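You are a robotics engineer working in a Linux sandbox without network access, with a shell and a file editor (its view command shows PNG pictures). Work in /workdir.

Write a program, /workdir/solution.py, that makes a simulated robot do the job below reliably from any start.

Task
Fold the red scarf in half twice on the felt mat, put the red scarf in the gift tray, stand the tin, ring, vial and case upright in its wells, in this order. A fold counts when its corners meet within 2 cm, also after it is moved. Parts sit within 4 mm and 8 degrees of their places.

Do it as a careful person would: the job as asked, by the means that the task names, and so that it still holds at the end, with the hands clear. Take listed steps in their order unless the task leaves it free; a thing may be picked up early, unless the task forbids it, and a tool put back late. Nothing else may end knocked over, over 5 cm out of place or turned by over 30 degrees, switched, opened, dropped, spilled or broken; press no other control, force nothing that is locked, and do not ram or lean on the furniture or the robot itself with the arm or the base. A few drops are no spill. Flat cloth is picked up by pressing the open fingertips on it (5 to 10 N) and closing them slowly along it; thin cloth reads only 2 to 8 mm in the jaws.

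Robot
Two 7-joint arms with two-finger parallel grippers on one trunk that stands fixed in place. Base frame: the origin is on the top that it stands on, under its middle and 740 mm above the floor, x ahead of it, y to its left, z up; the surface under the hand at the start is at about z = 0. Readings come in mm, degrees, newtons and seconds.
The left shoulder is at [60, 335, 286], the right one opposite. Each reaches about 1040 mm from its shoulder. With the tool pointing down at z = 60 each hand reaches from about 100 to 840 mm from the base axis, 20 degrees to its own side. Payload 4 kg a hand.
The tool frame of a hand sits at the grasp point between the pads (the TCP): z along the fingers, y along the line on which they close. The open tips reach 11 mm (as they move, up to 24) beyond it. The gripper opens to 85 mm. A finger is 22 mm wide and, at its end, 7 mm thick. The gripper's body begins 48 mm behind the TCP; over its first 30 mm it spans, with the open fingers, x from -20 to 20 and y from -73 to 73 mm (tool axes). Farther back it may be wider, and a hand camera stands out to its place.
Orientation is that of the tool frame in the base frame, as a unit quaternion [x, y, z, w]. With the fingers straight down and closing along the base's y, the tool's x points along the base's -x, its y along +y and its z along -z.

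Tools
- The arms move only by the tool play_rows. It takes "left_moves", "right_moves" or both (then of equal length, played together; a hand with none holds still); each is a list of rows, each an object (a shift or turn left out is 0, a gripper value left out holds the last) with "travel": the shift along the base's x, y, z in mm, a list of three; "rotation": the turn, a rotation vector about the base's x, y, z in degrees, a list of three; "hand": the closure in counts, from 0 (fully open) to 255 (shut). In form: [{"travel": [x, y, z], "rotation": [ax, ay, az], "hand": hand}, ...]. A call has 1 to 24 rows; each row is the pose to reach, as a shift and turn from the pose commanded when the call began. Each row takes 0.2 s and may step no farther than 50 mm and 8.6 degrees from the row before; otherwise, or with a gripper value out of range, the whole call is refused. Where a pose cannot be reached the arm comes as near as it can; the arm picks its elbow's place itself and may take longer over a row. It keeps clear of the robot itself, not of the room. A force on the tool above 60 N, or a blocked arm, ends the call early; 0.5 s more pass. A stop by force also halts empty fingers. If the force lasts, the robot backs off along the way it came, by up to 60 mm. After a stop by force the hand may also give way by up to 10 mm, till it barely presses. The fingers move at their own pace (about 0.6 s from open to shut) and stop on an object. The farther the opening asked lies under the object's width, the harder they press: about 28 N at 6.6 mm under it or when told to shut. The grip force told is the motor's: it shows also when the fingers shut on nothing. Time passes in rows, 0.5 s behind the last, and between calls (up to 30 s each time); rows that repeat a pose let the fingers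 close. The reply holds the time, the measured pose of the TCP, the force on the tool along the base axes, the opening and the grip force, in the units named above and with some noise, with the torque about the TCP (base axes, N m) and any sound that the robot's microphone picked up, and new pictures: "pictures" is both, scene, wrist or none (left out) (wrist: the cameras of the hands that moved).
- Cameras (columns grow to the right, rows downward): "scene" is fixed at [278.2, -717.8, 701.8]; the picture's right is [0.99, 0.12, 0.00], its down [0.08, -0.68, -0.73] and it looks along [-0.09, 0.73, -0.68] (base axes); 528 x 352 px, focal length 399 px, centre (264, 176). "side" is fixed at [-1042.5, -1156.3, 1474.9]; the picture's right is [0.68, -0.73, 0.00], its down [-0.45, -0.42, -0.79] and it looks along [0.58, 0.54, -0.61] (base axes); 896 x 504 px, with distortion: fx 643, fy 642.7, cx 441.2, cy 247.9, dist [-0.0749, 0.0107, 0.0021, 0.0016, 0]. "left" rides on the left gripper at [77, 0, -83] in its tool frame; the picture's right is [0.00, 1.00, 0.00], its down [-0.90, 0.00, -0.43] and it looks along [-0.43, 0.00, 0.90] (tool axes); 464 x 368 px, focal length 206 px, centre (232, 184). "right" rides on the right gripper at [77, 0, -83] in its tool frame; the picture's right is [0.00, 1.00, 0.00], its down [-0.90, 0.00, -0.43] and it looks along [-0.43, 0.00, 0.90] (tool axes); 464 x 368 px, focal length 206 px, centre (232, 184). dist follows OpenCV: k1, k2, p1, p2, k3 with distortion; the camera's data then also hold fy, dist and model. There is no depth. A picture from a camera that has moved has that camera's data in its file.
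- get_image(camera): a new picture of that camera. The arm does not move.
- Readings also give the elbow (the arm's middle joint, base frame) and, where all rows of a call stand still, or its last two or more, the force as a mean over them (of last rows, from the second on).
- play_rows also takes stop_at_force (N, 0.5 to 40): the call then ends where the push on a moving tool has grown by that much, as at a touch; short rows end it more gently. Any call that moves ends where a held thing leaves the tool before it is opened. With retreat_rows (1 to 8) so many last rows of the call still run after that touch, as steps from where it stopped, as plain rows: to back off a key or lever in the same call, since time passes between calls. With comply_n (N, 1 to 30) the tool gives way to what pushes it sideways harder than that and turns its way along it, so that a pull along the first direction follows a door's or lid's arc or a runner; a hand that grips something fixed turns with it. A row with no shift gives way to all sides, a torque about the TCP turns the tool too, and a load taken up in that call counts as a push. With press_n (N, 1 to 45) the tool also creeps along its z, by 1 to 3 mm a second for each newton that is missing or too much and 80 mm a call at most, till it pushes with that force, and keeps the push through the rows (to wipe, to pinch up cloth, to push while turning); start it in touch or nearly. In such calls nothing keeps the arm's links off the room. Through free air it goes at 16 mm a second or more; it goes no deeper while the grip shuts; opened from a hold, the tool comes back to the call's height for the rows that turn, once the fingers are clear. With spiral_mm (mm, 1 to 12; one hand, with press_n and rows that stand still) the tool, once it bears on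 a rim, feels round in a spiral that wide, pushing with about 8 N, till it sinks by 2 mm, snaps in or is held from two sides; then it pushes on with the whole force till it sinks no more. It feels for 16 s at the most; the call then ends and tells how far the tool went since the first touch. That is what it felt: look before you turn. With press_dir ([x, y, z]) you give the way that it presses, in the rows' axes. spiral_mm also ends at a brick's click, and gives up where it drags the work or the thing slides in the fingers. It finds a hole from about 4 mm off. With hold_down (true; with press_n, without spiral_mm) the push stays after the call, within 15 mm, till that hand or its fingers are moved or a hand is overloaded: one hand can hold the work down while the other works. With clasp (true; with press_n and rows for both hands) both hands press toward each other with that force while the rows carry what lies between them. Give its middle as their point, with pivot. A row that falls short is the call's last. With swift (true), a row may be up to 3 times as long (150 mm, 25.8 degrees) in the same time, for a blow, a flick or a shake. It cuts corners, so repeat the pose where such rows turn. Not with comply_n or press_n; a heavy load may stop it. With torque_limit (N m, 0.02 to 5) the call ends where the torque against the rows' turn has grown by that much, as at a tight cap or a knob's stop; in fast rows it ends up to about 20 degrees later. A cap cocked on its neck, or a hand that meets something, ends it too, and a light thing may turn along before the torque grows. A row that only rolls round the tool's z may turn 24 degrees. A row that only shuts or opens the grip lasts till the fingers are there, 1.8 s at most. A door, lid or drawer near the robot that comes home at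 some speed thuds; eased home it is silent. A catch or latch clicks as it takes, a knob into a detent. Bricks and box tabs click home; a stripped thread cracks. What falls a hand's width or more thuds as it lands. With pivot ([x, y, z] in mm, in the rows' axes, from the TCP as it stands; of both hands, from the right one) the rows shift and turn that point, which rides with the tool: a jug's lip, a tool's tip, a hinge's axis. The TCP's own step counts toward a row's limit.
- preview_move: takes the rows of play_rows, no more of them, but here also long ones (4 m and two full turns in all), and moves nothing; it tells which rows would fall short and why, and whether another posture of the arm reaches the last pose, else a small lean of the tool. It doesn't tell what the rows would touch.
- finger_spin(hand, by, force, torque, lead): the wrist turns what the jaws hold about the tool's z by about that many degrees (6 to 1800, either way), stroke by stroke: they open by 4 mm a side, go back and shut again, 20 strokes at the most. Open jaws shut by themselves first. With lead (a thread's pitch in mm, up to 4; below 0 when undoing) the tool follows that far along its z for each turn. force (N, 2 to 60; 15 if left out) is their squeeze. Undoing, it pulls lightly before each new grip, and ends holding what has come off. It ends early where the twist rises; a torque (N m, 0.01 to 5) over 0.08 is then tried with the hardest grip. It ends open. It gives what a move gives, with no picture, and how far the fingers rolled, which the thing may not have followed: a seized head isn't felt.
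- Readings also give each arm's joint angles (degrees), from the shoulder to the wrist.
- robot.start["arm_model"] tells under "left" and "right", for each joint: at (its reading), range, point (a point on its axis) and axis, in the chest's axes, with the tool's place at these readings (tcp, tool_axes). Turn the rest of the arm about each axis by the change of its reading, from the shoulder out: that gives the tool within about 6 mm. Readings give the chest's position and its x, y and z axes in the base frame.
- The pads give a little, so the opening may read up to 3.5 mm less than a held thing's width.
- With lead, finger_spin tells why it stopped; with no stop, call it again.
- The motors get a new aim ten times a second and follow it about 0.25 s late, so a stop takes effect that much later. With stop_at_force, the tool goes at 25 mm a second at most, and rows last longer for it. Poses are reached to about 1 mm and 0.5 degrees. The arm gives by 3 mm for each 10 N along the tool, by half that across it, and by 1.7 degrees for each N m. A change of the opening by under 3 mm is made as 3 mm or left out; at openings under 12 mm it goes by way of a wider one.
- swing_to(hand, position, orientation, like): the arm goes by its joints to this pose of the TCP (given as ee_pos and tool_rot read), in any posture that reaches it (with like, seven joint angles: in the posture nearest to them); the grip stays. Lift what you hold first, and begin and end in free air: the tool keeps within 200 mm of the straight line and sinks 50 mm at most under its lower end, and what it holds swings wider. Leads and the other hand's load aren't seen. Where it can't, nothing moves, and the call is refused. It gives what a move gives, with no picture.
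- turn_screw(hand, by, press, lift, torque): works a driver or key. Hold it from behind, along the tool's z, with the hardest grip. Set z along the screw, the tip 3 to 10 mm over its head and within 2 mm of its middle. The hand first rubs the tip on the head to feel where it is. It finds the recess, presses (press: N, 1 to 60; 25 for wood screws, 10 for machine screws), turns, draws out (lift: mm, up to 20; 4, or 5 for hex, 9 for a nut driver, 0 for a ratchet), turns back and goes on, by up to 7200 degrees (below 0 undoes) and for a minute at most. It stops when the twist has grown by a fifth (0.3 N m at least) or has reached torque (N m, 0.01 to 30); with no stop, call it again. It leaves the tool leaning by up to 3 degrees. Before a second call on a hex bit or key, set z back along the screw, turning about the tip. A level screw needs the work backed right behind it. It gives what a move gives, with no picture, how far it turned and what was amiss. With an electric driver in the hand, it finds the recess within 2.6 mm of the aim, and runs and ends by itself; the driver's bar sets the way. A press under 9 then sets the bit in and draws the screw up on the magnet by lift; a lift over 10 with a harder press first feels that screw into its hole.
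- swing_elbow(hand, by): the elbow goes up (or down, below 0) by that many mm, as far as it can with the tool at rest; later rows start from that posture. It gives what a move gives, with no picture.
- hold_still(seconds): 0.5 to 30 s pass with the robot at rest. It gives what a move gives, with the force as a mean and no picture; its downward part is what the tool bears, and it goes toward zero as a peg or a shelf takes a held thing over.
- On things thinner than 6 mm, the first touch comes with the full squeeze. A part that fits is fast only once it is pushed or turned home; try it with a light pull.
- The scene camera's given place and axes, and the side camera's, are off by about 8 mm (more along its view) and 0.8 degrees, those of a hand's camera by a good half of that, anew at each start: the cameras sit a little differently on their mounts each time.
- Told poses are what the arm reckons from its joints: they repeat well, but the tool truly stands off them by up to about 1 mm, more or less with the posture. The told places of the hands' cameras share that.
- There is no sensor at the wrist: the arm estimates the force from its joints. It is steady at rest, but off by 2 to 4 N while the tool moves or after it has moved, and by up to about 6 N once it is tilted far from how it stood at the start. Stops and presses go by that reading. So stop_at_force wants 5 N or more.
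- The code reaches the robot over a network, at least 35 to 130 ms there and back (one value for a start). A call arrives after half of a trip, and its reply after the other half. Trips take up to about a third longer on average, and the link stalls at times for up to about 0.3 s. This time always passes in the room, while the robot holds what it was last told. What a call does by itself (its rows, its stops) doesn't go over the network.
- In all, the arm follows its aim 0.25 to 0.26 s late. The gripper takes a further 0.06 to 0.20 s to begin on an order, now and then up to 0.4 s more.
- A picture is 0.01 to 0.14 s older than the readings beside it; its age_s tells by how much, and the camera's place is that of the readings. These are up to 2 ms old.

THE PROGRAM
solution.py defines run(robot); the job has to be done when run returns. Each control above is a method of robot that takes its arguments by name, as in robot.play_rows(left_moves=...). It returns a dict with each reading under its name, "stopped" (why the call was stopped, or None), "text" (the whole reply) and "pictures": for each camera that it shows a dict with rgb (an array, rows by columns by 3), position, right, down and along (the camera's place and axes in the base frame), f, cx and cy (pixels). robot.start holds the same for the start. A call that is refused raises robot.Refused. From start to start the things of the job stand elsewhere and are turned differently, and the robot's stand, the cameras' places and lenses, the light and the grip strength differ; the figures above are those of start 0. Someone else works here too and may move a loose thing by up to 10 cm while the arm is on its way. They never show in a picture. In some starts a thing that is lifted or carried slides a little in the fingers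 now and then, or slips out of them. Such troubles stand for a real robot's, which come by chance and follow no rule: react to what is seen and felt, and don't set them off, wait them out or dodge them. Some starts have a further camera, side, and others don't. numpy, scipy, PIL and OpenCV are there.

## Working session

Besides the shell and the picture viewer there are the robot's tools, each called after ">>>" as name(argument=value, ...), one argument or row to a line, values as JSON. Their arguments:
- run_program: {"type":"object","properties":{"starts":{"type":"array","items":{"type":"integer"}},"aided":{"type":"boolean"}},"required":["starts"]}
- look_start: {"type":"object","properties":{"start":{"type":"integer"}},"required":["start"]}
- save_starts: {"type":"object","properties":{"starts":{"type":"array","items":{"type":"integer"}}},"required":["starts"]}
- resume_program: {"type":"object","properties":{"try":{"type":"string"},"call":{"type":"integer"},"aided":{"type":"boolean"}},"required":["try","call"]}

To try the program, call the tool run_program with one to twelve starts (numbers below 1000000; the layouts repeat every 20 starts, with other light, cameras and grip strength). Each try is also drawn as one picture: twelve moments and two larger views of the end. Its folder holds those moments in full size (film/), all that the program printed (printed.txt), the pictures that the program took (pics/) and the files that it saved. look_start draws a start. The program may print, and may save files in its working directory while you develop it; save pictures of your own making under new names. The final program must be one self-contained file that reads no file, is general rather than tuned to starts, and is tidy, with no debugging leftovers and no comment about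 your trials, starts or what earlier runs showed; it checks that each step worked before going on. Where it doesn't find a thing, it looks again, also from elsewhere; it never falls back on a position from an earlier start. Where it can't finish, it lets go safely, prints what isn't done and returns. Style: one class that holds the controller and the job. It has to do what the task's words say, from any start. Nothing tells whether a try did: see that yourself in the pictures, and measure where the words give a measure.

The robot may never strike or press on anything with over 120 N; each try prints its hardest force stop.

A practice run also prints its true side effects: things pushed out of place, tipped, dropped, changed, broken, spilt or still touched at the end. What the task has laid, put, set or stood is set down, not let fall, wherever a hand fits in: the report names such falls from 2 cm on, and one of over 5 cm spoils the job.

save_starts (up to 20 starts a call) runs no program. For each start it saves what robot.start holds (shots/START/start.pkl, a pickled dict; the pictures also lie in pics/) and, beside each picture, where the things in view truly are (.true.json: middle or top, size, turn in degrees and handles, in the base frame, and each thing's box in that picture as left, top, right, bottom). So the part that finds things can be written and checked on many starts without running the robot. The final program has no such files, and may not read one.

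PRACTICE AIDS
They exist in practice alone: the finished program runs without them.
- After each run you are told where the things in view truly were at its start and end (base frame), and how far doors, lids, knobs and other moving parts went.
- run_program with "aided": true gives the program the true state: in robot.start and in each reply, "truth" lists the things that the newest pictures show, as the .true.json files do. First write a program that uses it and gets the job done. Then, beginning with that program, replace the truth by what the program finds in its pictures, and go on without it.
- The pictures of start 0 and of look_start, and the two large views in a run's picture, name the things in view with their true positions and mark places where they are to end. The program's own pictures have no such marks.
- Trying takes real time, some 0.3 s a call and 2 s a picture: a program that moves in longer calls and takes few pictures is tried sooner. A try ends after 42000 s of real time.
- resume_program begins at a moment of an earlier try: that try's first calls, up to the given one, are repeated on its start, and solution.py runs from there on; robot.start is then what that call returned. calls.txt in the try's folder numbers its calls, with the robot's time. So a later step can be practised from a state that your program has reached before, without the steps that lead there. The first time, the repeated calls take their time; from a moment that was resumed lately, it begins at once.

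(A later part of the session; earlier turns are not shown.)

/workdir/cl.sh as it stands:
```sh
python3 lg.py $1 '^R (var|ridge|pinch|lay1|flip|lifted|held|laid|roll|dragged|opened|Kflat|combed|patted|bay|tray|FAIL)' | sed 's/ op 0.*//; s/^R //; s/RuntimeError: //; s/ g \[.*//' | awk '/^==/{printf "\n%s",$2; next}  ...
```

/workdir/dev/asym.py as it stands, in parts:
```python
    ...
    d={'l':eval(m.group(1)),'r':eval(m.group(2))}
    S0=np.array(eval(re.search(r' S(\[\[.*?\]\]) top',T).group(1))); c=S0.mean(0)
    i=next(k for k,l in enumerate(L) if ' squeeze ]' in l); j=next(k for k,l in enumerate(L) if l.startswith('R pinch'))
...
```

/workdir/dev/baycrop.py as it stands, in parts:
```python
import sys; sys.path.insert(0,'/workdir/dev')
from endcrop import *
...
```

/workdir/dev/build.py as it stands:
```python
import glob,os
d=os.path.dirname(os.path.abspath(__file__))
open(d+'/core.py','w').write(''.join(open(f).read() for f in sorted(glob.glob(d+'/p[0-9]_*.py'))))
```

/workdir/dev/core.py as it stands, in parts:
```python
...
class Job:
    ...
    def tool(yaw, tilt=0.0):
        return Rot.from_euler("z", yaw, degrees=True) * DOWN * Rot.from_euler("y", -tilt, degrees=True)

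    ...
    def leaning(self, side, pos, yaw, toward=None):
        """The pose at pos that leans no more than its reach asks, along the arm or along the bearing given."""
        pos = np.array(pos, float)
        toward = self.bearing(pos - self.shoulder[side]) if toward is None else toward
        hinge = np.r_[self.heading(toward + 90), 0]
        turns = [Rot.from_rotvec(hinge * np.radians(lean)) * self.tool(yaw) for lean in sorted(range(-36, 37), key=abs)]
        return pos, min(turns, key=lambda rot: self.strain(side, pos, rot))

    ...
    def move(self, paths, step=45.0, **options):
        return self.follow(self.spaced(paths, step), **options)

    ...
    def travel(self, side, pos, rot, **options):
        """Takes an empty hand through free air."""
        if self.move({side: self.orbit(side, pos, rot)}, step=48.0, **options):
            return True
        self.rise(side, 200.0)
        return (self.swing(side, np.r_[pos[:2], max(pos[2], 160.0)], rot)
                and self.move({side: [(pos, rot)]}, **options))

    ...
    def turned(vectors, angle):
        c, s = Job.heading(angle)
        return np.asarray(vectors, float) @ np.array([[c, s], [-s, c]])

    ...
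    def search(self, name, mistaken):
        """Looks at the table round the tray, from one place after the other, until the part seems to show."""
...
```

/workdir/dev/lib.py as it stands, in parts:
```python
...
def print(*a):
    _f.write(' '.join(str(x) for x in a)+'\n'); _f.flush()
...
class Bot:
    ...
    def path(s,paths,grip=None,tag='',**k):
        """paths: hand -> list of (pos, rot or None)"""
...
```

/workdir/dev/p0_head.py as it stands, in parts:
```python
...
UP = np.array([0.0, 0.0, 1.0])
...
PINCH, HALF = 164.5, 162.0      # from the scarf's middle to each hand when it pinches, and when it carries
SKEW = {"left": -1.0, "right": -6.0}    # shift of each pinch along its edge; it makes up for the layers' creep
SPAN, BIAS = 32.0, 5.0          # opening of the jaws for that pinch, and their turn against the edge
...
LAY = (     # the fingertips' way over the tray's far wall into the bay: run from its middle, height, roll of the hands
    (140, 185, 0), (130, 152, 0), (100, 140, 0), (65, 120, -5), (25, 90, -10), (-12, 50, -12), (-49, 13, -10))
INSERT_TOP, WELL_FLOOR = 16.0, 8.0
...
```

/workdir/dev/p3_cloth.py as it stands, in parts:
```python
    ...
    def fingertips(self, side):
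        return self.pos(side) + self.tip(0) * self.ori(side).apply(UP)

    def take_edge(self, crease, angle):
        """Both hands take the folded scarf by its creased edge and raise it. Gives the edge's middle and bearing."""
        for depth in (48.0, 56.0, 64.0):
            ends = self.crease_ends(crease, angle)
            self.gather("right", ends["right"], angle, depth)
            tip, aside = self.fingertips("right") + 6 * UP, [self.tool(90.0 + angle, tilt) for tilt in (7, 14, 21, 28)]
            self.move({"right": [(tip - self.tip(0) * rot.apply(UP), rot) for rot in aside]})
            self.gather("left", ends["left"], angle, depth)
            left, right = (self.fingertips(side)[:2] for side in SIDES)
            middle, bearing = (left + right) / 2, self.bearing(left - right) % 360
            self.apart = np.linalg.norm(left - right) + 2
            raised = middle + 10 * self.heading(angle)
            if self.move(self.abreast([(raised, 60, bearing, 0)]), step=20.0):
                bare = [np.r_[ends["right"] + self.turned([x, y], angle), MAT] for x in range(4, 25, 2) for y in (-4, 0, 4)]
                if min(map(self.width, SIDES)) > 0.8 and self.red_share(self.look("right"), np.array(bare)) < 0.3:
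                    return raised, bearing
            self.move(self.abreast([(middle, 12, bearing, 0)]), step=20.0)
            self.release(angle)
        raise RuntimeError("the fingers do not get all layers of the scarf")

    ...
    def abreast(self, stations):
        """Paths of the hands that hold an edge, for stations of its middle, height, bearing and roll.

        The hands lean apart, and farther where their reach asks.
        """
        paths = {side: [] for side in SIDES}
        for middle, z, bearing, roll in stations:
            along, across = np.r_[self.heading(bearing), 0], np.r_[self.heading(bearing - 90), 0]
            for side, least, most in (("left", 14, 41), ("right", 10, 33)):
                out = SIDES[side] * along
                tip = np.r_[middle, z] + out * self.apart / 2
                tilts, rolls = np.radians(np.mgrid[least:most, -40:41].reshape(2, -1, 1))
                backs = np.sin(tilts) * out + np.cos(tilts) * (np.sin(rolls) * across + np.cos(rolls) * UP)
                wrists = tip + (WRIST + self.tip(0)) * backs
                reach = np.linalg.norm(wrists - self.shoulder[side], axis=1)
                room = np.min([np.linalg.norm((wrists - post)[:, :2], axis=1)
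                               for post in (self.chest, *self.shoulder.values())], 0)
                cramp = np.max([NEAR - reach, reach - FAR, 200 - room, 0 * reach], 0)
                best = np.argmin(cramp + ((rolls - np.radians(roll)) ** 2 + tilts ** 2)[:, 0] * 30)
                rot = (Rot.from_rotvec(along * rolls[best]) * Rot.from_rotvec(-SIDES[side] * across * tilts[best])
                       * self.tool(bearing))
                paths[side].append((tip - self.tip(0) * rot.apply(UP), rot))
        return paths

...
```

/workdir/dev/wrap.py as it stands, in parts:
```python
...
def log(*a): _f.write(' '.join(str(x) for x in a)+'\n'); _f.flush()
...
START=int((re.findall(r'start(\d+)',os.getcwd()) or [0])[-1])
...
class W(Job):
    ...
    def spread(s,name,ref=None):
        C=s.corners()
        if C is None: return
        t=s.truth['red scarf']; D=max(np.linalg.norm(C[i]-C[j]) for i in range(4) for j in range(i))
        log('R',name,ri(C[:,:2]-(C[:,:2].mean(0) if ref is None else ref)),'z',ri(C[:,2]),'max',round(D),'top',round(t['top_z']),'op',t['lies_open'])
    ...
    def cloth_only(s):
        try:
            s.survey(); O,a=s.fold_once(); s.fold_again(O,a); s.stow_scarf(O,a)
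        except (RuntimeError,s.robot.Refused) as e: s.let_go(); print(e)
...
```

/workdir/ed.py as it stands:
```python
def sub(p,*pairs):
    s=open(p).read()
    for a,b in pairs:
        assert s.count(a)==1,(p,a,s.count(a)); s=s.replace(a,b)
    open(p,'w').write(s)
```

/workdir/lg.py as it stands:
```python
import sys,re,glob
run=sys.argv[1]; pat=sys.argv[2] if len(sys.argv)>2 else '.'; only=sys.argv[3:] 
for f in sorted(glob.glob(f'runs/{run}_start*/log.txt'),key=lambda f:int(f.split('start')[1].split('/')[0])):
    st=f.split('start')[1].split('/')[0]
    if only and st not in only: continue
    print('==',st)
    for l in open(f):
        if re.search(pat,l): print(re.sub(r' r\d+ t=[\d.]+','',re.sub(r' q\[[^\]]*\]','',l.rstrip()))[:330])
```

>>> run_program(
  starts=[226,227,228,231,232,233,235,236,238,239,242,249],
  aided=true,
)

```text
start 226: the program ran to its end; ended at 183 s after 93 calls; force stops 0; side effects: none; picture: runs/214_start226/film.png
truly, at the start (base frame, mm): red scarf middle [400.0, -47.0, 3.0], its own corners [[220.0, 133.0, 3.0], [220.0, -227.0, 3.0], [580.0, -227.0, 3.0], [580.0, 133.0, 3.0]], 100% lying open; felt mat top [460.0, -27.0, 3.0], turned 90.0 degrees; gift tray top [292.0, -438.0, 4.0], turned 90.0 degrees; hair pin tin middle [269.0, -767.0, 13.0], turned 86.0 degrees; wooden scarf ring middle [412.0, -722.0, 13.0], turned 141.0 degrees; glitter vial middle [91.0, -730.0, 21.0], turned -140.0 degrees; brooch case middle [123.0, -661.0, 15.0], turned 90.0 degrees; bare hair stick middle [232.0, -847.0, 22.0], turned -90.0 degrees; bare hair stick middle [232.0, -885.0, 22.0], turned -90.0 degrees; stick rest middle [210.0, -885.0, 11.0], turned -90.0 degrees; bare hair stick middle [232.0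, -923.0, 22.0], turned -90.0 degrees; spacer bead middle [160.0, -1030.0, 8.0], turned -90.0 degrees; pearl bead middle [210.0, -1030.0, 11.0], turned -90.0 degrees; pearl bead middle [260.0, -1030.0, 11.0], turned -90.0 degrees; bead tray middle [210.0, -1130.0, 5.0], turned -90.0 degrees; gift tray middle [292.0, -478.0, 15.0], turned -90.0 degrees
truly, at the end (base frame, mm): red scarf middle [287.0, -441.0, 11.0], its own corners [[362.0, -529.0, 5.0], [353.0, -527.0, 4.0], [361.0, -533.0, 4.0], [340.0, -531.0, 5.0]], 21% lying open; felt mat top [460.0, -27.0, 3.0], turned 90.0 degrees; gift tray top [292.0, -438.0, 4.0], turned 90.0 degrees; hair pin tin middle [269.0, -767.0, 13.0], turned 86.0 degrees; wooden scarf ring middle [412.0, -722.0, 13.0], turned 141.0 degrees; glitter vial middle [91.0, -730.0, 21.0], turned -140.0 degrees; brooch case middle [123.0, -661.0, 15.0], turned 90.0 degrees; gift tray middle [292.0, -478.0, 15.0], turned -90.0 degrees; small wicker basket middle [496.0, -487.0, 20.0], turned -90.0 degrees; folded teal t-shirt middle [345.0, 368.0, 31.0], turned -89.0 degrees; folded teal t-shirt middle [355.0, 372.0, 10.0], turned -91.0 degrees

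start 227: the program ran to its end; ended at 180 s after 87 calls; force stops 0; side effects: none; picture: runs/214_start227/film.png
truly, at the start (base frame, mm): red scarf middle [400.0, 353.0, 3.0], its own corners [[220.0, 533.0, 3.0], [220.0, 173.0, 3.0], [580.0, 173.0, 3.0], [580.0, 533.0, 3.0]], 100% lying open; felt mat top [460.0, 373.0, 3.0], turned 90.0 degrees; gift tray top [292.0, -37.0, 4.0], turned 90.0 degrees; hair pin tin middle [210.0, -329.0, 13.0], turned -32.0 degrees; wooden scarf ring middle [321.0, -326.0, 13.0], turned -25.0 degrees; glitter vial middle [134.0, -225.0, 21.0], turned 160.0 degrees; brooch case middle [548.0, -322.0, 15.0], turned -35.0 degrees; small wicker basket middle [529.0, -102.0, 20.0], turned -93.0 degrees; gift tray middle [292.0, -77.0, 15.0], turned -90.0 degrees; bare hair stick middle [232.0, -446.0, 22.0], turned -90.0 degrees; bare hair stick middle [232.0, -484.0, 22.0], turned -90.0 degrees; stick rest middle [210.0, -485.0, 11.0], turned -90.0 degrees; bare hair stick middle [232.0, -522.0, 22.0], turned -90.0 degrees; hair stick pattern card middle [619.0, -645.0, 133.0], turned -90.0 degrees
truly, at the end (base frame, mm): red scarf middle [286.0, -36.0, 11.0], its own corners [[367.0, -115.0, 11.0], [336.0, -123.0, 4.0], [363.0, -130.0, 4.0], [374.0, -116.0, 5.0]], 21% lying open; felt mat top [460.0, 373.0, 3.0], turned 90.0 degrees; gift tray top [292.0, -37.0, 4.0], turned 90.0 degrees; hair pin tin middle [210.0, -329.0, 13.0], turned -32.0 degrees; wooden scarf ring middle [321.0, -326.0, 13.0], turned -25.0 degrees; glitter vial middle [134.0, -225.0, 21.0], turned 160.0 degrees; brooch case middle [548.0, -322.0, 15.0], turned -35.0 degrees; gift tray middle [292.0, -77.0, 15.0], turned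 -90.0 degrees; small wicker basket middle [529.0, -102.0, 20.0], turned -93.0 degrees; folded teal t-shirt middle [345.0, 768.0, 31.0], turned -89.0 degrees; folded teal t-shirt middle [355.0, 772.0, 10.0], turned -91.0 degrees

start 228: the program ran to its end; ended at 169 s after 78 calls; force stops 0; side effects: none; picture: runs/214_start228/film.png
truly, at the start (base frame, mm): red scarf middle [400.0, 353.0, 3.0], its own corners [[220.0, 533.0, 3.0], [220.0, 173.0, 3.0], [580.0, 173.0, 3.0], [580.0, 533.0, 3.0]], 100% lying open; felt mat top [460.0, 373.0, 3.0], turned 90.0 degrees; gift tray top [292.0, -38.0, 4.0], turned 90.0 degrees; hair pin tin middle [267.0, -333.0, 13.0], turned -120.0 degrees; wooden scarf ring middle [85.0, -215.0, 13.0], turned -64.0 degrees; glitter vial middle [418.0, -371.0, 21.0], turned 118.0 degrees; brooch case middle [506.0, -316.0, 15.0], turned 105.0 degrees; small wicker basket middle [502.0, -87.0, 20.0], turned -92.0 degrees; gift tray middle [292.0, -78.0, 15.0], turned -90.0 degrees; bare hair stick middle [232.0, -447.0, 22.0], turned -90.0 degrees; bare hair stick middle [232.0, -485.0, 22.0], turned -90.0 degrees; stick rest middle [210.0, -485.0, 11.0], turned -90.0 degrees; bare hair stick middle [232.0, -523.0, 22.0], turned -90.0 degrees
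truly, at the end (base frame, mm): red scarf middle [283.0, -37.0, 10.0], its own corners [[353.0, -126.0, 6.0], [357.0, -118.0, 5.0], [358.0, -127.0, 5.0], [350.0, -126.0, 5.0]], 20% lying open; felt mat top [460.0, 373.0, 3.0], turned 90.0 degrees; gift tray top [292.0, -38.0, 4.0], turned 90.0 degrees; hair pin tin middle [267.0, -333.0, 13.0], turned -120.0 degrees; wooden scarf ring middle [85.0, -215.0, 13.0], turned -64.0 degrees; glitter vial middle [418.0, -371.0, 21.0], turned 118.0 degrees; brooch case middle [506.0, -316.0, 15.0], turned 105.0 degrees; gift tray middle [292.0, -78.0, 15.0], turned -90.0 degrees; small wicker basket middle [502.0, -87.0, 20.0], turned -92.0 degrees; folded teal t-shirt middle [345.0, 768.0, 31.0], turned -89.0 degrees; folded teal t-shirt middle [355.0, 772.0, 10.0], turned -91.0 degrees

start 231: the program ran to its end; ended at 155 s after 78 calls; force stops 0; side effects: none; picture: runs/214_start231/film.png
truly, at the start (base frame, mm): red scarf middle [400.0, 53.0, 3.0], its own corners [[220.0, 233.0, 3.0], [220.0, -127.0, 3.0], [580.0, -127.0, 3.0], [580.0, 233.0, 3.0]], 100% lying open; felt mat top [460.0, 73.0, 3.0], turned 90.0 degrees; gift tray top [292.0, -338.0, 4.0], turned 90.0 degrees; hair pin tin middle [388.0, -616.0, 13.0], turned -72.0 degrees; wooden scarf ring middle [167.0, -580.0, 13.0], turned 93.0 degrees; glitter vial middle [100.0, -637.0, 21.0], turned 35.0 degrees; brooch case middle [512.0, -626.0, 15.0], turned 39.0 degrees; bare hair stick middle [232.0, -823.0, 22.0], turned -90.0 degrees; bare hair stick middle [232.0, -785.0, 22.0], turned -90.0 degrees; bare hair stick middle [232.0, -747.0, 22.0], turned -90.0 degrees; stick rest middle [210.0, -785.0, 11.0], turned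 -90.0 degrees; spacer bead middle [160.0, -930.0, 8.0], turned -90.0 degrees; pearl bead middle [210.0, -930.0, 11.0], turned -90.0 degrees; pearl bead middle [260.0, -930.0, 11.0], turned -90.0 degrees; bead tray middle [210.0, -1030.0, 5.0], turned -90.0 degrees
truly, at the end (base frame, mm): red scarf middle [282.0, -340.0, 12.0], its own corners [[355.0, -426.0, 6.0], [353.0, -422.0, 5.0], [352.0, -437.0, 5.0], [333.0, -429.0, 6.0]], 20% lying open; felt mat top [460.0, 73.0, 3.0], turned 90.0 degrees; gift tray top [292.0, -338.0, 4.0], turned 90.0 degrees; hair pin tin middle [388.0, -616.0, 13.0], turned -72.0 degrees; wooden scarf ring middle [167.0, -580.0, 13.0], turned 93.0 degrees; glitter vial middle [100.0, -637.0, 21.0], turned 35.0 degrees; brooch case middle [512.0, -626.0, 15.0], turned 39.0 degrees; gift tray middle [292.0, -378.0, 15.0], turned -90.0 degrees; small wicker basket middle [522.0, -392.0, 20.0], turned -99.0 degrees; folded teal t-shirt middle [345.0, 468.0, 31.0], turned -89.0 degrees; folded teal t-shirt middle [355.0, 472.0, 10.0], turned -91.0 degrees

start 232: the program ran to its end; ended at 169 s after 86 calls; force stops 0; side effects: none; picture: runs/214_start232/film.png
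truly, at the start (base frame, mm): red scarf middle [350.0, 3.0, 3.0], its own corners [[170.0, 183.0, 3.0], [170.0, -177.0, 3.0], [530.0, -177.0, 3.0], [530.0, 183.0, 3.0]], 100% lying open; felt mat top [410.0, 23.0, 3.0], turned 90.0 degrees; gift tray top [242.0, -387.0, 4.0], turned 90.0 degrees; hair pin tin middle [75.0, -614.0, 13.0], turned 163.0 degrees; wooden scarf ring middle [369.0, -690.0, 13.0], turned 30.0 degrees; glitter vial middle [469.0, -695.0, 21.0], turned -77.0 degrees; brooch case middle [290.0, -664.0, 15.0], turned -11.0 degrees; bare hair stick middle [182.0, -796.0, 22.0], turned -90.0 degrees; bare hair stick middle [182.0, -834.0, 22.0], turned -90.0 degrees; stick rest middle [160.0, -835.0, 11.0], turned -90.0 degrees; bare hair stick middle [182.0, -872.0, 22.0], turned -90.0 degrees; gift tray middle [242.0, -427.0, 15.0], turned -90.0 degrees
truly, at the end (base frame, mm): red scarf middle [228.0, -389.0, 11.0], its own corners [[306.0, -474.0, 6.0], [279.0, -479.0, 4.0], [300.0, -484.0, 5.0], [300.0, -471.0, 5.0]], 21% lying open; felt mat top [410.0, 23.0, 3.0], turned 90.0 degrees; gift tray top [242.0, -387.0, 4.0], turned 90.0 degrees; hair pin tin middle [75.0, -614.0, 13.0], turned 163.0 degrees; wooden scarf ring middle [369.0, -690.0, 13.0], turned 30.0 degrees; glitter vial middle [469.0, -695.0, 21.0], turned -77.0 degrees; brooch case middle [290.0, -664.0, 15.0], turned -11.0 degrees; gift tray middle [242.0, -427.0, 15.0], turned -90.0 degrees; small wicker basket middle [457.0, -438.0, 20.0], turned -92.0 degrees; folded teal t-shirt middle [295.0, 418.0, 31.0], turned -89.0 degrees; folded teal t-shirt middle [305.0, 422.0, 10.0], turned -91.0 degrees; teal t-shirt middle [598.0, 502.0, 40.0], its own corners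 (two of the hem, then the upper outer ends) [[519.0, 497.0, 9.0], [591.0, 506.0, 9.0], [647.0, 404.0, 9.0], [543.0, 579.0, 9.0]], the middle of its top edge [682.0, 480.0, 13.0], 20% lying open; wicker basket middle [595.0, 493.0, 45.0], turned -90.0 degrees

start 233: the program ran to its end; ended at 177 s after 86 calls; force stops 0; side effects: none; picture: runs/214_start233/film.png
truly, at the start (base frame, mm): red scarf middle [400.0, 53.0, 3.0], its own corners [[220.0, 233.0, 3.0], [220.0, -127.0, 3.0], [580.0, -127.0, 3.0], [580.0, 233.0, 3.0]], 100% lying open; felt mat top [460.0, 73.0, 3.0], turned 90.0 degrees; gift tray top [292.0, -338.0, 4.0], turned 90.0 degrees; hair pin tin middle [490.0, -626.0, 13.0], turned -103.0 degrees; wooden scarf ring middle [248.0, -629.0, 13.0], turned 62.0 degrees; glitter vial middle [131.0, -597.0, 21.0], turned -55.0 degrees; brooch case middle [358.0, -616.0, 15.0], turned -176.0 degrees; bare hair stick middle [232.0, -785.0, 22.0], turned -90.0 degrees; bare hair stick middle [232.0, -747.0, 22.0], turned -90.0 degrees; bare hair stick middle [232.0, -823.0, 22.0], turned -90.0 degrees; stick rest middle [210.0, -785.0, 11.0], turned -90.0 degrees; pearl bead middle [210.0, -930.0, 11.0], turned -90.0 degrees; pearl bead middle [260.0, -930.0, 11.0], turned -90.0 degrees; spacer bead middle [160.0, -930.0, 8.0], turned -90.0 degrees; bead tray middle [210.0, -1030.0, 5.0], turned -90.0 degrees; gift tray middle [292.0, -378.0, 15.0], turned -90.0 degrees
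truly, at the end (base frame, mm): red scarf middle [293.0, -342.0, 11.0], its own corners [[370.0, -425.0, 15.0], [335.0, -432.0, 4.0], [365.0, -438.0, 4.0], [368.0, -433.0, 10.0]], 22% lying open; felt mat top [460.0, 73.0, 3.0], turned 90.0 degrees; gift tray top [292.0, -338.0, 4.0], turned 90.0 degrees; hair pin tin middle [490.0, -626.0, 13.0], turned -103.0 degrees; wooden scarf ring middle [248.0, -629.0, 13.0], turned 62.0 degrees; glitter vial middle [131.0, -597.0, 21.0], turned -55.0 degrees; brooch case middle [358.0, -616.0, 15.0], turned -176.0 degrees; gift tray middle [292.0, -378.0, 15.0], turned -90.0 degrees; small wicker basket middle [560.0, -394.0, 20.0], turned -97.0 degrees; folded teal t-shirt middle [345.0, 468.0, 31.0], turned -89.0 degrees; folded teal t-shirt middle [355.0, 472.0, 10.0], turned -91.0 degrees

start 235: the program ran to its end; ended at 165 s after 78 calls; force stops 0; side effects: none; picture: runs/214_start235/film.png
truly, at the start (base frame, mm): red scarf middle [350.0, 3.0, 3.0], its own corners [[170.0, 183.0, 3.0], [170.0, -177.0, 3.0], [530.0, -177.0, 3.0], [530.0, 183.0, 3.0]], 100% lying open; felt mat top [410.0, 23.0, 3.0], turned 90.0 degrees; gift tray top [242.0, -387.0, 4.0], turned 90.0 degrees; hair pin tin middle [44.0, -629.0, 13.0], turned 74.0 degrees; wooden scarf ring middle [260.0, -647.0, 13.0], turned -21.0 degrees; glitter vial middle [366.0, -710.0, 21.0], turned 144.0 degrees; brooch case middle [429.0, -690.0, 15.0], turned -3.0 degrees; bare hair stick middle [182.0, -796.0, 22.0], turned -90.0 degrees; bare hair stick middle [182.0, -834.0, 22.0], turned -90.0 degrees; bare hair stick middle [182.0, -872.0, 22.0], turned -90.0 degrees; stick rest middle [160.0, -835.0, 11.0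], turned -90.0 degrees; pearl bead middle [210.0, -980.0, 11.0], turned -90.0 degrees; pearl bead middle [160.0, -980.0, 11.0], turned -90.0 degrees; spacer bead middle [110.0, -980.0, 8.0], turned -90.0 degrees; bead tray middle [160.0, -1080.0, 5.0], turned -90.0 degrees; gift tray middle [242.0, -427.0, 15.0], turned -90.0 degrees
truly, at the end (base frame, mm): red scarf middle [234.0, -396.0, 11.0], its own corners [[287.0, -495.0, 19.0], [311.0, -476.0, 4.0], [303.0, -489.0, 4.0], [275.0, -492.0, 5.0]], 21% lying open; felt mat top [410.0, 23.0, 3.0], turned 90.0 degrees; gift tray top [242.0, -387.0, 4.0], turned 90.0 degrees; hair pin tin middle [44.0, -629.0, 13.0], turned 74.0 degrees; wooden scarf ring middle [260.0, -647.0, 13.0], turned -21.0 degrees; glitter vial middle [366.0, -710.0, 21.0], turned 144.0 degrees; brooch case middle [429.0, -690.0, 15.0], turned -3.0 degrees; gift tray middle [242.0, -427.0, 15.0], turned -90.0 degrees; small wicker basket middle [490.0, -452.0, 20.0], turned -93.0 degrees; folded teal t-shirt middle [295.0, 418.0, 31.0], turned -89.0 degrees; folded teal t-shirt middle [305.0, 422.0, 10.0], turned -91.0 degrees; teal t-shirt middle [598.0, 502.0, 40.0], its own corners (two of the hem, then the upper outer ends) [[519.0, 497.0, 9.0], [591.0, 506.0, 9.0], [647.0, 404.0, 9.0], [543.0, 579.0, 9.0]], the middle of its top edge [682.0, 480.0, 13.0], 20% lying open; wicker basket middle [595.0, 493.0, 45.0], turned -90.0 degrees

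start 236: the program ran to its end; ended at 179 s after 87 calls; force stops 0; side effects: none; picture: runs/214_start236/film.png
truly, at the start (base frame, mm): red scarf middle [400.0, 303.0, 3.0], its own corners [[220.0, 483.0, 3.0], [220.0, 123.0, 3.0], [580.0, 123.0, 3.0], [580.0, 483.0, 3.0]], 100% lying open; felt mat top [460.0, 323.0, 3.0], turned 90.0 degrees; gift tray top [292.0, -87.0, 4.0], turned 90.0 degrees; hair pin tin middle [237.0, -346.0, 13.0], turned -85.0 degrees; wooden scarf ring middle [433.0, -378.0, 13.0], turned 1.0 degrees; glitter vial middle [605.0, -348.0, 21.0], turned -138.0 degrees; brooch case middle [329.0, -384.0, 15.0], turned 121.0 degrees; small wicker basket middle [496.0, -137.0, 20.0], turned -90.0 degrees; bare hair stick middle [232.0, -496.0, 22.0], turned -90.0 degrees; hair stick pattern card middle [619.0, -695.0, 133.0], turned -90.0 degrees; bare hair stick middle [232.0, -534.0, 22.0], turned -90.0 degrees; bare hair stick middle [232.0, -572.0, 22.0], turned -90.0 degrees; stick rest middle [210.0, -535.0, 11.0], turned -90.0 degrees; gift tray middle [292.0, -127.0, 15.0], turned -90.0 degrees; pearl bead middle [260.0, -680.0, 11.0], turned -90.0 degrees; pearl bead middle [210.0, -680.0, 11.0], turned -90.0 degrees
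truly, at the end (base frame, mm): red scarf middle [279.0, -90.0, 12.0], its own corners [[351.0, -183.0, 5.0], [309.0, -151.0, 4.0], [345.0, -183.0, 4.0], [352.0, -179.0, 4.0]], 20% lying open; felt mat top [460.0, 323.0, 3.0], turned 90.0 degrees; gift tray top [292.0, -87.0, 4.0], turned 90.0 degrees; hair pin tin middle [237.0, -346.0, 13.0], turned -85.0 degrees; wooden scarf ring middle [433.0, -378.0, 13.0], turned 1.0 degrees; glitter vial middle [605.0, -348.0, 21.0], turned -138.0 degrees; brooch case middle [329.0, -384.0, 15.0], turned 121.0 degrees; gift tray middle [292.0, -127.0, 15.0], turned -90.0 degrees; small wicker basket middle [496.0, -137.0, 20.0], turned -90.0 degrees; folded teal t-shirt middle [345.0, 718.0, 31.0], turned -89.0 degrees; folded teal t-shirt middle [355.0, 722.0, 10.0], turned -91.0 degrees

start 238: the program ran to its end; ended at 117 s after 49 calls; force stops 0; side effects: none; picture: runs/214_start238/film.png
truly, at the start (base frame, mm): red scarf middle [350.0, 353.0, 3.0], its own corners [[170.0, 533.0, 3.0], [170.0, 173.0, 3.0], [530.0, 173.0, 3.0], [530.0, 533.0, 3.0]], 100% lying open; felt mat top [410.0, 373.0, 3.0], turned 90.0 degrees; gift tray top [242.0, -37.0, 4.0], turned 90.0 degrees; hair pin tin middle [373.0, -303.0, 13.0], turned -97.0 degrees; wooden scarf ring middle [189.0, -349.0, 13.0], turned 143.0 degrees; glitter vial middle [449.0, -348.0, 21.0], turned 24.0 degrees; brooch case middle [179.0, -275.0, 15.0], turned -66.0 degrees; small wicker basket middle [482.0, -85.0, 20.0], turned -90.0 degrees; gift tray middle [242.0, -77.0, 15.0], turned -90.0 degrees
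truly, at the end (base frame, mm): red scarf middle [386.0, 327.0, 4.0], its own corners [[470.0, 509.0, 3.0], [469.0, 149.0, 3.0], [475.0, 148.0, 4.0], [468.0, 508.0, 4.0]], 48% lying open; felt mat top [410.0, 373.0, 3.0], turned 90.0 degrees; gift tray top [242.0, -37.0, 4.0], turned 90.0 degrees; hair pin tin middle [373.0, -303.0, 13.0], turned -97.0 degrees; wooden scarf ring middle [189.0, -349.0, 13.0], turned 143.0 degrees; glitter vial middle [449.0, -348.0, 21.0], turned 24.0 degrees; brooch case middle [179.0, -275.0, 15.0], turned -66.0 degrees; small wicker basket middle [482.0, -85.0, 20.0], turned -90.0 degrees; gift tray middle [242.0, -77.0, 15.0], turned -90.0 degrees
the scarf slipped out of the fingers

start 239: the program ran to its end; ended at 170 s after 87 calls; force stops 0; side effects: none; picture: runs/214_start239/film.png
truly, at the start (base frame, mm): red scarf middle [350.0, 3.0, 3.0], its own corners [[170.0, 183.0, 3.0], [170.0, -177.0, 3.0], [530.0, -177.0, 3.0], [530.0, 183.0, 3.0]], 100% lying open; felt mat top [410.0, 23.0, 3.0], turned 90.0 degrees; gift tray top [242.0, -388.0, 4.0], turned 90.0 degrees; hair pin tin middle [191.0, -637.0, 13.0], turned 131.0 degrees; wooden scarf ring middle [418.0, -670.0, 13.0], turned 155.0 degrees; glitter vial middle [38.0, -626.0, 21.0], turned -22.0 degrees; brooch case middle [319.0, -651.0, 15.0], turned -34.0 degrees; bare hair stick middle [182.0, -797.0, 22.0], turned -90.0 degrees; bare hair stick middle [182.0, -835.0, 22.0], turned -90.0 degrees; bare hair stick middle [182.0, -873.0, 22.0], turned -90.0 degrees; stick rest middle [160.0, -835.0, 11.0], turned -90.0 degrees; pearl bead middle [210.0, -980.0, 11.0], turned -90.0 degrees; pearl bead middle [160.0,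 -980.0, 11.0], turned -90.0 degrees; spacer bead middle [110.0, -980.0, 8.0], turned -90.0 degrees; bead tray middle [160.0, -1080.0, 5.0], turned -90.0 degrees; gift tray middle [242.0, -428.0, 15.0], turned -90.0 degrees
truly, at the end (base frame, mm): red scarf middle [235.0, -382.0, 10.0], its own corners [[329.0, -452.0, 17.0], [302.0, -466.0, 4.0], [315.0, -475.0, 10.0], [323.0, -460.0, 15.0]], 22% lying open; felt mat top [410.0, 23.0, 3.0], turned 90.0 degrees; gift tray top [242.0, -388.0, 4.0], turned 90.0 degrees; hair pin tin middle [191.0, -637.0, 13.0], turned 131.0 degrees; wooden scarf ring middle [418.0, -670.0, 13.0], turned 155.0 degrees; glitter vial middle [38.0, -626.0, 21.0], turned -22.0 degrees; brooch case middle [319.0, -651.0, 15.0], turned -34.0 degrees; gift tray middle [242.0, -428.0, 15.0], turned -90.0 degrees; small wicker basket middle [488.0, -452.0, 20.0], turned -83.0 degrees; folded teal t-shirt middle [295.0, 418.0, 31.0], turned -89.0 degrees; folded teal t-shirt middle [305.0, 422.0, 10.0], turned -91.0 degrees; teal t-shirt middle [598.0, 502.0, 40.0], its own corners (two of the hem, then the upper outer ends) [[519.0, 497.0, 9.0], [591.0, 506.0, 9.0], [647.0, 403.0, 9.0], [543.0, 579.0, 9.0]], the middle of its top edge [682.0, 479.0, 13.0], 20% lying open; wicker basket middle [595.0, 492.0, 45.0], turned -90.0 degrees

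start 242: the program ran to its end; ended at 163 s after 78 calls; force stops 0; side effects: none; picture: runs/214_start242/film.png
truly, at the start (base frame, mm): red scarf middle [400.0, 153.0, 3.0], its own corners [[220.0, 333.0, 3.0], [220.0, -27.0, 3.0], [580.0, -27.0, 3.0], [580.0, 333.0, 3.0]], 100% lying open; felt mat top [460.0, 173.0, 3.0], turned 90.0 degrees; gift tray top [292.0, -238.0, 4.0], turned 90.0 degrees; hair pin tin middle [545.0, -533.0, 13.0], turned -57.0 degrees; wooden scarf ring middle [162.0, -542.0, 13.0], turned -142.0 degrees; glitter vial middle [369.0, -502.0, 21.0], turned 82.0 degrees; brooch case middle [301.0, -531.0, 15.0], turned -171.0 degrees; small wicker basket middle [531.0, -291.0, 20.0], turned -88.0 degrees; gift tray middle [292.0, -278.0, 15.0], turned -90.0 degrees; bare hair stick middle [232.0, -647.0, 22.0], turned -90.0 degrees; hair stick pattern card middle [619.0, -845.0, 133.0], turned -90.0 degrees; bare hair stick middle [232.0, -685.0, 22.0], turned -90.0 degrees; stick rest middle [210.0, -685.0, 11.0], turned -90.0 degrees; bare hair stick middle [232.0, -723.0, 22.0], turned -90.0 degrees
truly, at the end (base frame, mm): red scarf middle [282.0, -235.0, 12.0], its own corners [[342.0, -309.0, 20.0], [328.0, -293.0, 4.0], [353.0, -332.0, 4.0], [361.0, -298.0, 7.0]], 20% lying open; felt mat top [460.0, 173.0, 3.0], turned 90.0 degrees; gift tray top [292.0, -238.0, 4.0], turned 90.0 degrees; hair pin tin middle [545.0, -533.0, 13.0], turned -57.0 degrees; wooden scarf ring middle [162.0, -542.0, 13.0], turned -142.0 degrees; glitter vial middle [369.0, -502.0, 21.0], turned 82.0 degrees; brooch case middle [301.0, -531.0, 15.0], turned -171.0 degrees; gift tray middle [292.0, -278.0, 15.0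], turned -90.0 degrees; small wicker basket middle [531.0, -291.0, 20.0], turned -88.0 degrees; folded teal t-shirt middle [345.0, 568.0, 31.0], turned -89.0 degrees; folded teal t-shirt middle [355.0, 572.0, 10.0], turned -91.0 degrees

start 249: the program ran to its end; ended at 178 s after 94 calls; force stops 0; side effects: none; picture: runs/214_start249/film.png
truly, at the start (base frame, mm): red scarf middle [350.0, -97.0, 3.0], its own corners [[170.0, 83.0, 3.0], [170.0, -277.0, 3.0], [530.0, -277.0, 3.0], [530.0, 83.0, 3.0]], 100% lying open; felt mat top [410.0, -77.0, 3.0], turned 90.0 degrees; gift tray top [242.0, -487.0, 4.0], turned 90.0 degrees; hair pin tin middle [11.0, -748.0, 13.0], turned 102.0 degrees; wooden scarf ring middle [230.0, -786.0, 13.0], turned 177.0 degrees; glitter vial middle [86.0, -677.0, 21.0], turned -39.0 degrees; brooch case middle [464.0, -746.0, 15.0], turned -91.0 degrees; gift tray middle [242.0, -527.0, 15.0], turned -90.0 degrees; bare hair stick middle [182.0, -896.0, 22.0], turned -90.0 degrees; bare hair stick middle [182.0, -934.0, 22.0], turned -90.0 degrees; stick rest middle [160.0, -935.0, 11.0], turned -90.0 degrees; bare hair stick middle [182.0, -972.0, 22.0], turned -90.0 degrees
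truly, at the end (base frame, mm): red scarf middle [236.0, -484.0, 10.0], its own corners [[316.0, -578.0, 11.0], [279.0, -539.0, 4.0], [307.0, -572.0, 4.0], [318.0, -563.0, 5.0]], 20% lying open; felt mat top [410.0, -77.0, 3.0], turned 90.0 degrees; gift tray top [242.0, -487.0, 4.0], turned 90.0 degrees; hair pin tin middle [11.0, -748.0, 13.0], turned 102.0 degrees; wooden scarf ring middle [230.0, -786.0, 13.0], turned 177.0 degrees; glitter vial middle [86.0, -677.0, 21.0], turned -39.0 degrees; brooch case middle [464.0, -746.0, 15.0], turned -91.0 degrees; gift tray middle [242.0, -527.0, 15.0], turned -90.0 degrees; small wicker basket middle [462.0, -536.0, 20.0], turned -96.0 degrees; folded teal t-shirt middle [295.0, 318.0, 31.0], turned -89.0 degrees; folded teal t-shirt middle [305.0, 322.0, 10.0], turned -91.0 degrees; teal t-shirt middle [598.0, 402.0, 40.0], its own corners (two of the hem, then the upper outer ends) [[519.0, 397.0, 9.0], [591.0, 406.0, 9.0], [647.0, 304.0, 9.0], [543.0, 479.0, 9.0]], the middle of its top edge [682.0, 380.0, 13.0], 20% lying open; wicker basket middle [595.0, 393.0, 45.0], turned -90.0 degrees
```

```bash
cd /workdir; sh cl.sh 214
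```

```text
226 30.3 29.3; l6.8 r0.7 r-0.3 r5.0 [1.6, 1.6]; [159,141,155,161] d [-2,0] [-14,0];
   flip [-23,126] [[9,4],[-6,1],[6,1],[-10,-7]] z [3,3,3,4] max 22 top 32
   lifted 0.00 w2.1,2.1 [[8,4],[-2,2],[9,0],[-15,-6]] z [4,3,3,4] max 25 top 94 bay [-86,85,-93,84]
   tray [[8,1],[-1,3],[7,-3],[-14,-1]] z [5,4,4,5] max 22 top 41
227 25.3 25.6; l8.8 r0.5 r8.4 [1.6, 1.6]; [149,134,167,160] d [-11,-5] [-33,-2];
   flip [-20,127] [[6,6],[-22,-6],[4,-5],[12,6]] z [9,3,3,3] max 36 top 26
   lifted 0.00 w2.1,2.3 [[4,4],[-22,-4],[5,-6],[14,7]] z [8,3,3,4] max 38 top 93 bay [-84,84,-88,92]
   tray [[7,6],[-24,-2],[3,-9],[14,5]] z [11,4,4,5] max 39 top 33
228 20.6 20.8; l5.2 r3.2 [1.5, 1.5]; [162,155,162,161] d [1,1] [-7,1];
   flip [-25,133] [[3,-2],[-4,1],[3,1],[-2,-1]] z [4,3,4,4] max 8 top 25
   lifted 0.00 w2.4,2.4 [[2,-1],[-1,3],[4,-2],[-6,-1]] z [4,3,4,4] max 10 top 89 bay [-85,76,-86,91]
   tray [[-2,-2],[2,6],[4,-3],[-4,-2]] z [6,5,5,5] max 11 top 34
231 27.5 26.8; l5.3 r2.5 [1.7, 1.7]; [160,151,167,160] d [0,-3] [-16,-3];
   flip [-24,132] [[6,2],[-8,0],[2,-2],[0,0]] z [5,3,4,4] max 13 top 39
   lifted 0.00 w1.9,2.4 [[6,2],[0,2],[8,-4],[-14,0]] z [4,3,4,4] max 21 top 92 bay [-86,79,-95,83]
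   tray [[7,2],[5,6],[4,-8],[-15,0]] z [6,5,5,6] max 22 top 37
232 19.1 21.2; l5.0 r0.5 r6.1 [1.6, 1.6]; [159,135,165,161] d [-2,-7] [-30,-4];
   flip [-21,125] [[10,5],[-20,-7],[4,-5],[4,6]] z [4,4,3,4] max 32 top 31
   lifted 0.00 w2.4,2.4 [[7,5],[-15,-6],[6,-6],[3,7]] z [4,3,3,4] max 25 top 94 bay [-99,73,-93,86]
   tray [[10,3],[-17,-2],[4,-7],[4,6]] z [6,4,5,5] max 28 top 37
233 18.0 17.9; l9.4 r0.5 r4.8 [1.8, 1.8]; [149,130,166,157] d [-8,-6] [-36,-4];
   flip [-24,127] [[13,14],[-27,-10],[5,-6],[10,2]] z [14,4,3,9] max 48 top 37
   lifted 0.00 w2.1,2.1 [[9,7],[-25,-5],[7,-4],[9,1]] z [10,7,4,10] max 36 top 85 bay [-74,95,-96,82]
   tray [[10,7],[-24,0],[6,-6],[8,-1]] z [15,4,4,10] max 37 top 32
235 33.0 30.5; l8.1 r4.6 [1.5, 1.5]; [150,157,158,161] d [-11,7] [-1,7];
   flip [-25,129] [[2,0],[0,2],[0,-5],[-2,3]] z [5,3,4,4] max 9 top 28
   lifted 0.00 w1.5,2.1 [[-3,-9],[11,11],[9,1],[-18,-3]] z [3,3,3,4] max 32 top 87 bay [-87,83,-109,80]
   tray [[-7,-7],[17,12],[9,-1],[-19,-4]] z [19,4,4,5] max 39 top 37
236 29.0 28.1; l6.1 r0.9 r5.6 [1.5, 1.5]; [159,145,164,162] d [-3,-3] [-19,-3];
   flip [-25,129] [[3,-2],[-12,0],[4,2],[6,-1]] z [4,3,3,4] max 18 top 27
   lifted 0.00 w2.0,2.0 [[6,-2],[-14,2],[2,0],[6,2]] z [4,3,3,3] max 19 top 93 bay [-89,77,-91,82]
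   tray [[12,-9],[-30,23],[6,-9],[13,-5]] z [5,4,4,4] max 53 top 37
238 25.2 24.9; l3.8 r3.7 [1.6, 1.6]; [163,157,160,164] d [-1,2] [-3,3];
   FAIL the scarf slipped out of the fingers
239 18.9 18.3; l4.2 r0.8 r7.5 [1.7, 1.7]; [160,132,167,163] d [-3,-8] [-35,-7];
   flip [-6,132] [[13,12],[-23,-8],[3,-6],[7,2]] z [4,3,3,4] max 42 top 28
   lifted 0.00 w2.3,2.3 [[12,11],[-22,-7],[3,-7],[8,2]] z [4,3,3,4] max 38 top 90 bay [-92,85,-87,103]
   tray [[12,11],[-15,-3],[-2,-12],[6,3]] z [17,4,10,15] max 33 top 39
242 28.7 30.1; l9.1 r3.1 [1.5, 1.5]; [121,158,160,152] d [-31,5] [-2,5];
   flip [-17,131] [[-10,7],[0,-8],[0,-17],[11,18]] z [17,3,3,4] max 37 top 36
   lifted 0.00 w1.9,1.9 [[-11,6],[5,-3],[0,-17],[5,13]] z [21,3,3,4] max 31 top 95 bay [-91,70,-91,93]
   tray [[-4,-1],[-18,15],[7,-24],[15,10]] z [20,4,4,7] max 46 top 35
249 18.3 17.7; l8.1 r0.7 r1.7 r7.5 [1.7, 1.7]; [148,144,156,150] d [-2,4] [-12,3];
   flip [-23,128] [[8,1],[-13,1],[-3,-3],[9,1]] z [9,3,4,4] max 22 top 24
   lifted 0.00 w2.4,2.0 [[7,-3],[-10,3],[-3,-2],[6,1]] z [19,3,7,11] max 24 top 90 bay [-80,76,-89,92]
   tray [[11,-15],[-26,24],[2,-9],[13,0]] z [11,4,4,5] max 54 top 31
```

```bash
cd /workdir
cat > tr.py <<'E'
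"""corner tracks relative to the first line: python3 tr.py RUN_START regex"""
import sys,re,json,numpy as np
ref=None
for l in open(f'runs/{sys.argv[1]}/log.txt'):
    m=re.match(r'\[(\d+) (\w+)',l); s=re.search(r' S(\[\[.*?\]\])',l)
    if not m or not re.search(sys.argv[2],m.group(2)): continue
    hands=' '.join(f'{h}z{z} F{f} w{w}' for h,z,f,w in re.findall(r' ([lr])\[[^,]*,[^,]*,([^\]]*)\] F(\S+) w(\S+)',l))
    c=''
    if s:
        C=np.array(json.loads(s.group(1)))
        if ref is None: ref=C[:,:2].mean(0).round()
        C[:,:2]-=ref.astype(int); c=str(C.tolist()).replace(' ','')
    print(m.group(1),m.group(2)[:6],hands,c,l.split(' q[')[-1].split(']',1)[-1].split(' S[')[0][:90].strip() if 'stop' in l else '')
E
for s in 231 235; do echo == $s; python3 tr.py 214_start$s 'gather|shut|take_edge'; done; echo == 238; python3 tr.py 214_start238 'pinch|shut|squeeze|fold_|outline'| cut -c1-200
```

```text
== 231
37 shut lz28.2 F[-2,-1,8] w1.7 rz28.1 F[0,2,6] w1.7 [[-163,181,3],[-163,-179,3],[165,-182,3],[163,178,3]] 
56 gather rz93.0 F[0,-1,-2] w62.4  
57 gather rz23.9 F[-1,-2,-3] w62.4 [[80,-131,5],[65,-133,3],[75,-134,4],[72,-132,4]] 
58 gather rz21.8 F[-2,-4,10] w63.1  
59 gather rz28.4 F[-4,-1,10] w4.8 [[73,-134,5],[64,-133,3],[74,-135,4],[69,-133,4]] 
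60 shut rz28.5 F[-4,-1,10] w2.4 [[70,-136,4],[64,-133,3],[74,-135,4],[60,-136,4]] 
61 take_e rz30.1 F[-2,-2,6] w2.4 [[71,-138,4],[64,-133,3],[74,-136,4],[53,-139,4]] 
62 gather lz92.7 F[2,1,0] w61.7  
63 gather lz24.4 F[-1,0,1] w61.7 [[71,-135,5],[64,-133,4],[74,-136,5],[53,-138,4]] 
64 gather lz22.5 F[-1,0,7] w61.9 [[71,-135,5],[64,-133,4],[74,-136,5],[53,-138,4]] 
65 gather lz28.4 F[-6,-1,8] w4.8 [[71,-132,5],[64,-131,4],[74,-134,5],[54,-137,4]] 
66 shut lz28.4 F[-3,0,8] w1.9 [[72,-131,5],[64,-131,4],[74,-134,5],[54,-137,4]] 
67 take_e lz81.4 F[0,0,-1] w1.9 rz80.3 F[-3,1,-3] w2.4 [[60,-135,4],[55,-136,3],[62,-140,4],[41,-138,5]] 
68 take_e rz80.4 F[-2,1,-3] w2.4 [[60,-135,4],[55,-136,3],[62,-141,4],[41,-138,4]] 
== 235
37 shut lz28.3 F[-1,0,5] w1.5 rz27.8 F[1,1,8] w1.5 [[-162,184,3],[-160,-176,3],[154,-183,3],[167,177,3]] 
56 gather rz93.4 F[1,1,0] w62.3  
57 gather rz23.5 F[1,0,0] w62.3 [[126,-73,5],[123,-70,3],[124,-78,4],[122,-70,4]] 
58 gather rz21.8 F[1,0,8] w62.9 [[127,-73,5],[123,-70,3],[124,-78,4],[122,-70,4]] 
59 gather rz28.0 F[-1,0,6] w2.5 [[119,-79,5],[123,-70,3],[123,-77,4],[121,-72,4]] 
60 shut rz27.9 F[-2,-1,8] w2.1 [[119,-78,5],[123,-70,3],[123,-77,4],[121,-72,4]] 
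61 take_e rz31.0 F[-2,-3,8] w2.1 [[118,-87,4],[123,-70,3],[123,-79,3],[107,-83,4]] 
62 gather lz93.2 F[0,0,-1] w61.6 [[119,-87,4],[123,-70,3],[123,-78,3],[107,-83,4]] 
63 gather lz23.6 F[0,1,-1] w61.6 [[119,-86,5],[123,-70,3],[123,-78,3],[107,-83,4]] 
64 gather lz22.7 F[0,2,9] w62.3 [[119,-87,4],[123,-70,3],[123,-79,3],[107,-83,4]] 
65 gather lz28.8 F[-1,1,9] w6.5 [[120,-85,5],[123,-69,3],[123,-78,3],[107,-82,4]] 
66 shut lz28.8 F[0,1,9] w1.5 [[120,-84,5],[123,-69,3],[123,-78,3],[107,-82,4]] 
67 take_e lz80.9 F[0,0,0] w1.5 rz79.9 F[0,-1,-2] w2.1 [[104,-93,3],[118,-73,3],[116,-83,3],[90,-87,4]] 
68 take_e rz79.9 F[0,-1,-2] w2.1 [[104,-93,3],[118,-73,3],[116,-83,3],[89,-87,4]] 
== 238
28 fold_o lz130.0 F[-1,1,0] w85.1  
29 fold_o rz130.2 F[0,-1,1] w85.1  
30 pinch lz27.2 F[0,1,3] w31.7 rz27.3 F[1,0,1] w32.0  
31 pinch lz26.6 F[-4,-3,36] w33.7 rz26.9 F[-3,-12,35] w34.0  
32 squeez lz27.5 F[-6,-2,36] w16.7 rz27.8 F[-2,-7,34] w16.4 [[-175,179,3],[-170,-181,3],[174,-178,3],[170,182,3]] 
33 pinch lz27.7 F[-2,0,10] w14.8 rz27.9 F[1,0,10] w15.1 [[-174,179,3],[-167,-181,3],[165,-183,3],[170,177,3]] 
36 squeez lz27.8 F[-1,0,8] w4.3 rz27.9 F[1,0,8] w4.9 [[-168,179,3],[-162,-181,3],[156,-185,3],[165,175,3]] 
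37 shut lz27.7 F[-1,0,8] w1.6 rz27.8 F[1,1,8] w1.6 [[-166,180,3],[-161,-181,3],[156,-185,3],[163,175,3]] 
38 fold_o lz230.7 F[0,-1,2] w1.6 rz229.6 F[0,0,0] w1.6 [[245,152,42],[225,-207,49],[225,-211,48],[245,149,41]] 
39 fold_o lz230.8 F[0,0,2] w1.6 rz229.6 F[0,0,0] w1.6 [[253,152,42],[230,-207,48],[230,-211,48],[253,148,41]] 
40 fold_o lz36.1 F[0,0,0] w1.6 rz36.2 F[0,-1,0] w1.6 [[122,153,3],[116,-207,4],[119,-210,4],[123,151,4]] 
41 fold_a rz35.2 F[1,-1,0] w26.5 [[122,153,3],[117,-207,3],[121,-209,4],[123,151,4]] 
42 fold_a rz108.9 F[0,-1,1] w26.5 [[121,154,3],[117,-207,3],[122,-208,4],[122,152,4]] 
43 outlin rz241.2 F[1,0,0] w85.1 [[122,154,3],[118,-206,3],[123,-208,4],[123,152,4]] 
44 outlin rz241.3 F[1,0,0] w85.1  
45 fold_a rz240.2 F[0,0,0] w85.1  
46 fold_a lz141.0 F[-2,1,1] w0.0 [[120,155,3],[118,-205,3],[124,-206,4],[116,153,16]] 
```

```bash
cd /workdir && python3 - <<'E'
import sys; sys.path.insert(0,'/workdir'); sys.path.insert(0,'/workdir/dev')
from ed import sub
sub('dev/p0_head.py',('"right": -6.0}','"right": 0.0}'),
 ('(140, 185, 0), (130, 152, 0), (100, 140, 0), (65, 120, -5), (25, 90, -10), (-12, 50, -12), (-49, 13, -10))','(195, 185, 0), (150, 160, 0), (120, 135, 0), (90, 102, -5), (50, 66, -10), (0, 40, -12), (-49, 13, -10))'))
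sub('dev/p3_cloth.py',('''            self.gather("right", ends["right"], angle, depth)
            tip, aside = self.fingertips("right") + 6 * UP, [self.tool(90.0 + angle, tilt) for tilt in (7, 14, 21, 28)]
            self.move({"right": [(tip - self.tip(0) * rot.apply(UP), rot) for rot in aside]})
            self.gather("left", ends["left"], angle, depth)
''','''            self.gather_both(ends, angle, depth)
'''),
('''    def take_edge(''','''    def gather_both(self, ends, angle, depth):
        self.travel("right", *self.leaning("right", np.r_[ends["right"] + self.turned([30, -130], angle), 160.0], 90.0 + angle))
        self.gather("left", ends["left"], angle, depth)
        tip, aside = self.fingertips("left") + 5 * UP, [self.tool(90.0 + angle, -tilt) for tilt in (8, 16, 24)]
        self.move({"left": [(tip - self.tip(0) * rot.apply(UP), rot) for rot in aside]})
        self.gather("right", ends["right"], angle, depth)

    def take_edge('''),
('(("left", 14, 41), ("right", 10, 33))','(("left", 24, 41), ("right", 0, 33))'))
E
python3 dev/build.py; cat > solution.py <<'E'
import sys; sys.path.insert(0,'/workdir/dev')
from wrap import *
SKEW['left']=(-1.,1.)[START%2]
class X(W):
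    def gather(s,side,*a):
        super().gather(side,*a); s.spread('lifted '+side)
    def release(s,*a):
        super().release(*a)
def run(robot): X(robot).cloth_only()
E
python3 -c "import solution"
cat > cs.py <<'E'
"""compact cloth summary: differences C1-C2, C0-C3, top pair - bottom pair"""
import sys,glob,re,json,numpy as np
T=[]
for f in sorted(glob.glob(f'runs/{sys.argv[1]}_start*/log.txt'),key=lambda f:int(re.findall(r'start(\d+)',f)[0])):
    out=re.findall(r'start(\d+)',f)[0]
    for l in open(f):
        if not l.startswith('R '): continue
        w=l.split()
        if w[1]=='var': out+=f' s{float(w[2]):.0f}'
        if w[1]=='ridge': out+=f' {w[2][0]}{w[3]}'
        if w[1]=='lay1': out+=' '+w[2]+w[4]+w[5]
        if w[1]=='FAIL': out+=' FAIL '+l[20:].strip()
        if w[1]=='bay': out+=' bay'+w[2]
        m=re.search(r'(\[\[.*?\]\]) z (\S+) max (\d+)',l)
        if m and w[1] in sys.argv[2:]+['flip','tray']:
            C=np.array(json.loads(m.group(1))); C=C-C.mean(0)
            out+=f"\n    {' '.join(l[2:l.index('[[')].split()[:3])[:22] if w[1]!='flip' else 'flip'} {str(C.round().astype(int).tolist()).replace(' ','')} z{max(json.loads(m.group(2)))} ={m.group(3)}" if w[1]!='tray' else f" -> {str(C.round().astype(int).tolist()).replace(' ','')} z{max(json.loads(m.group(2)))} =={m.group(3)}"
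            if w[1]=='tray': T.append(np.r_[C.ravel(),int(m.group(3))])
    print(out)
T=np.array(T); print('median',np.median(T,0).round(1),'spreads',sorted(T[:,-1].astype(int).tolist()))
E
```

```text
(no output)
```

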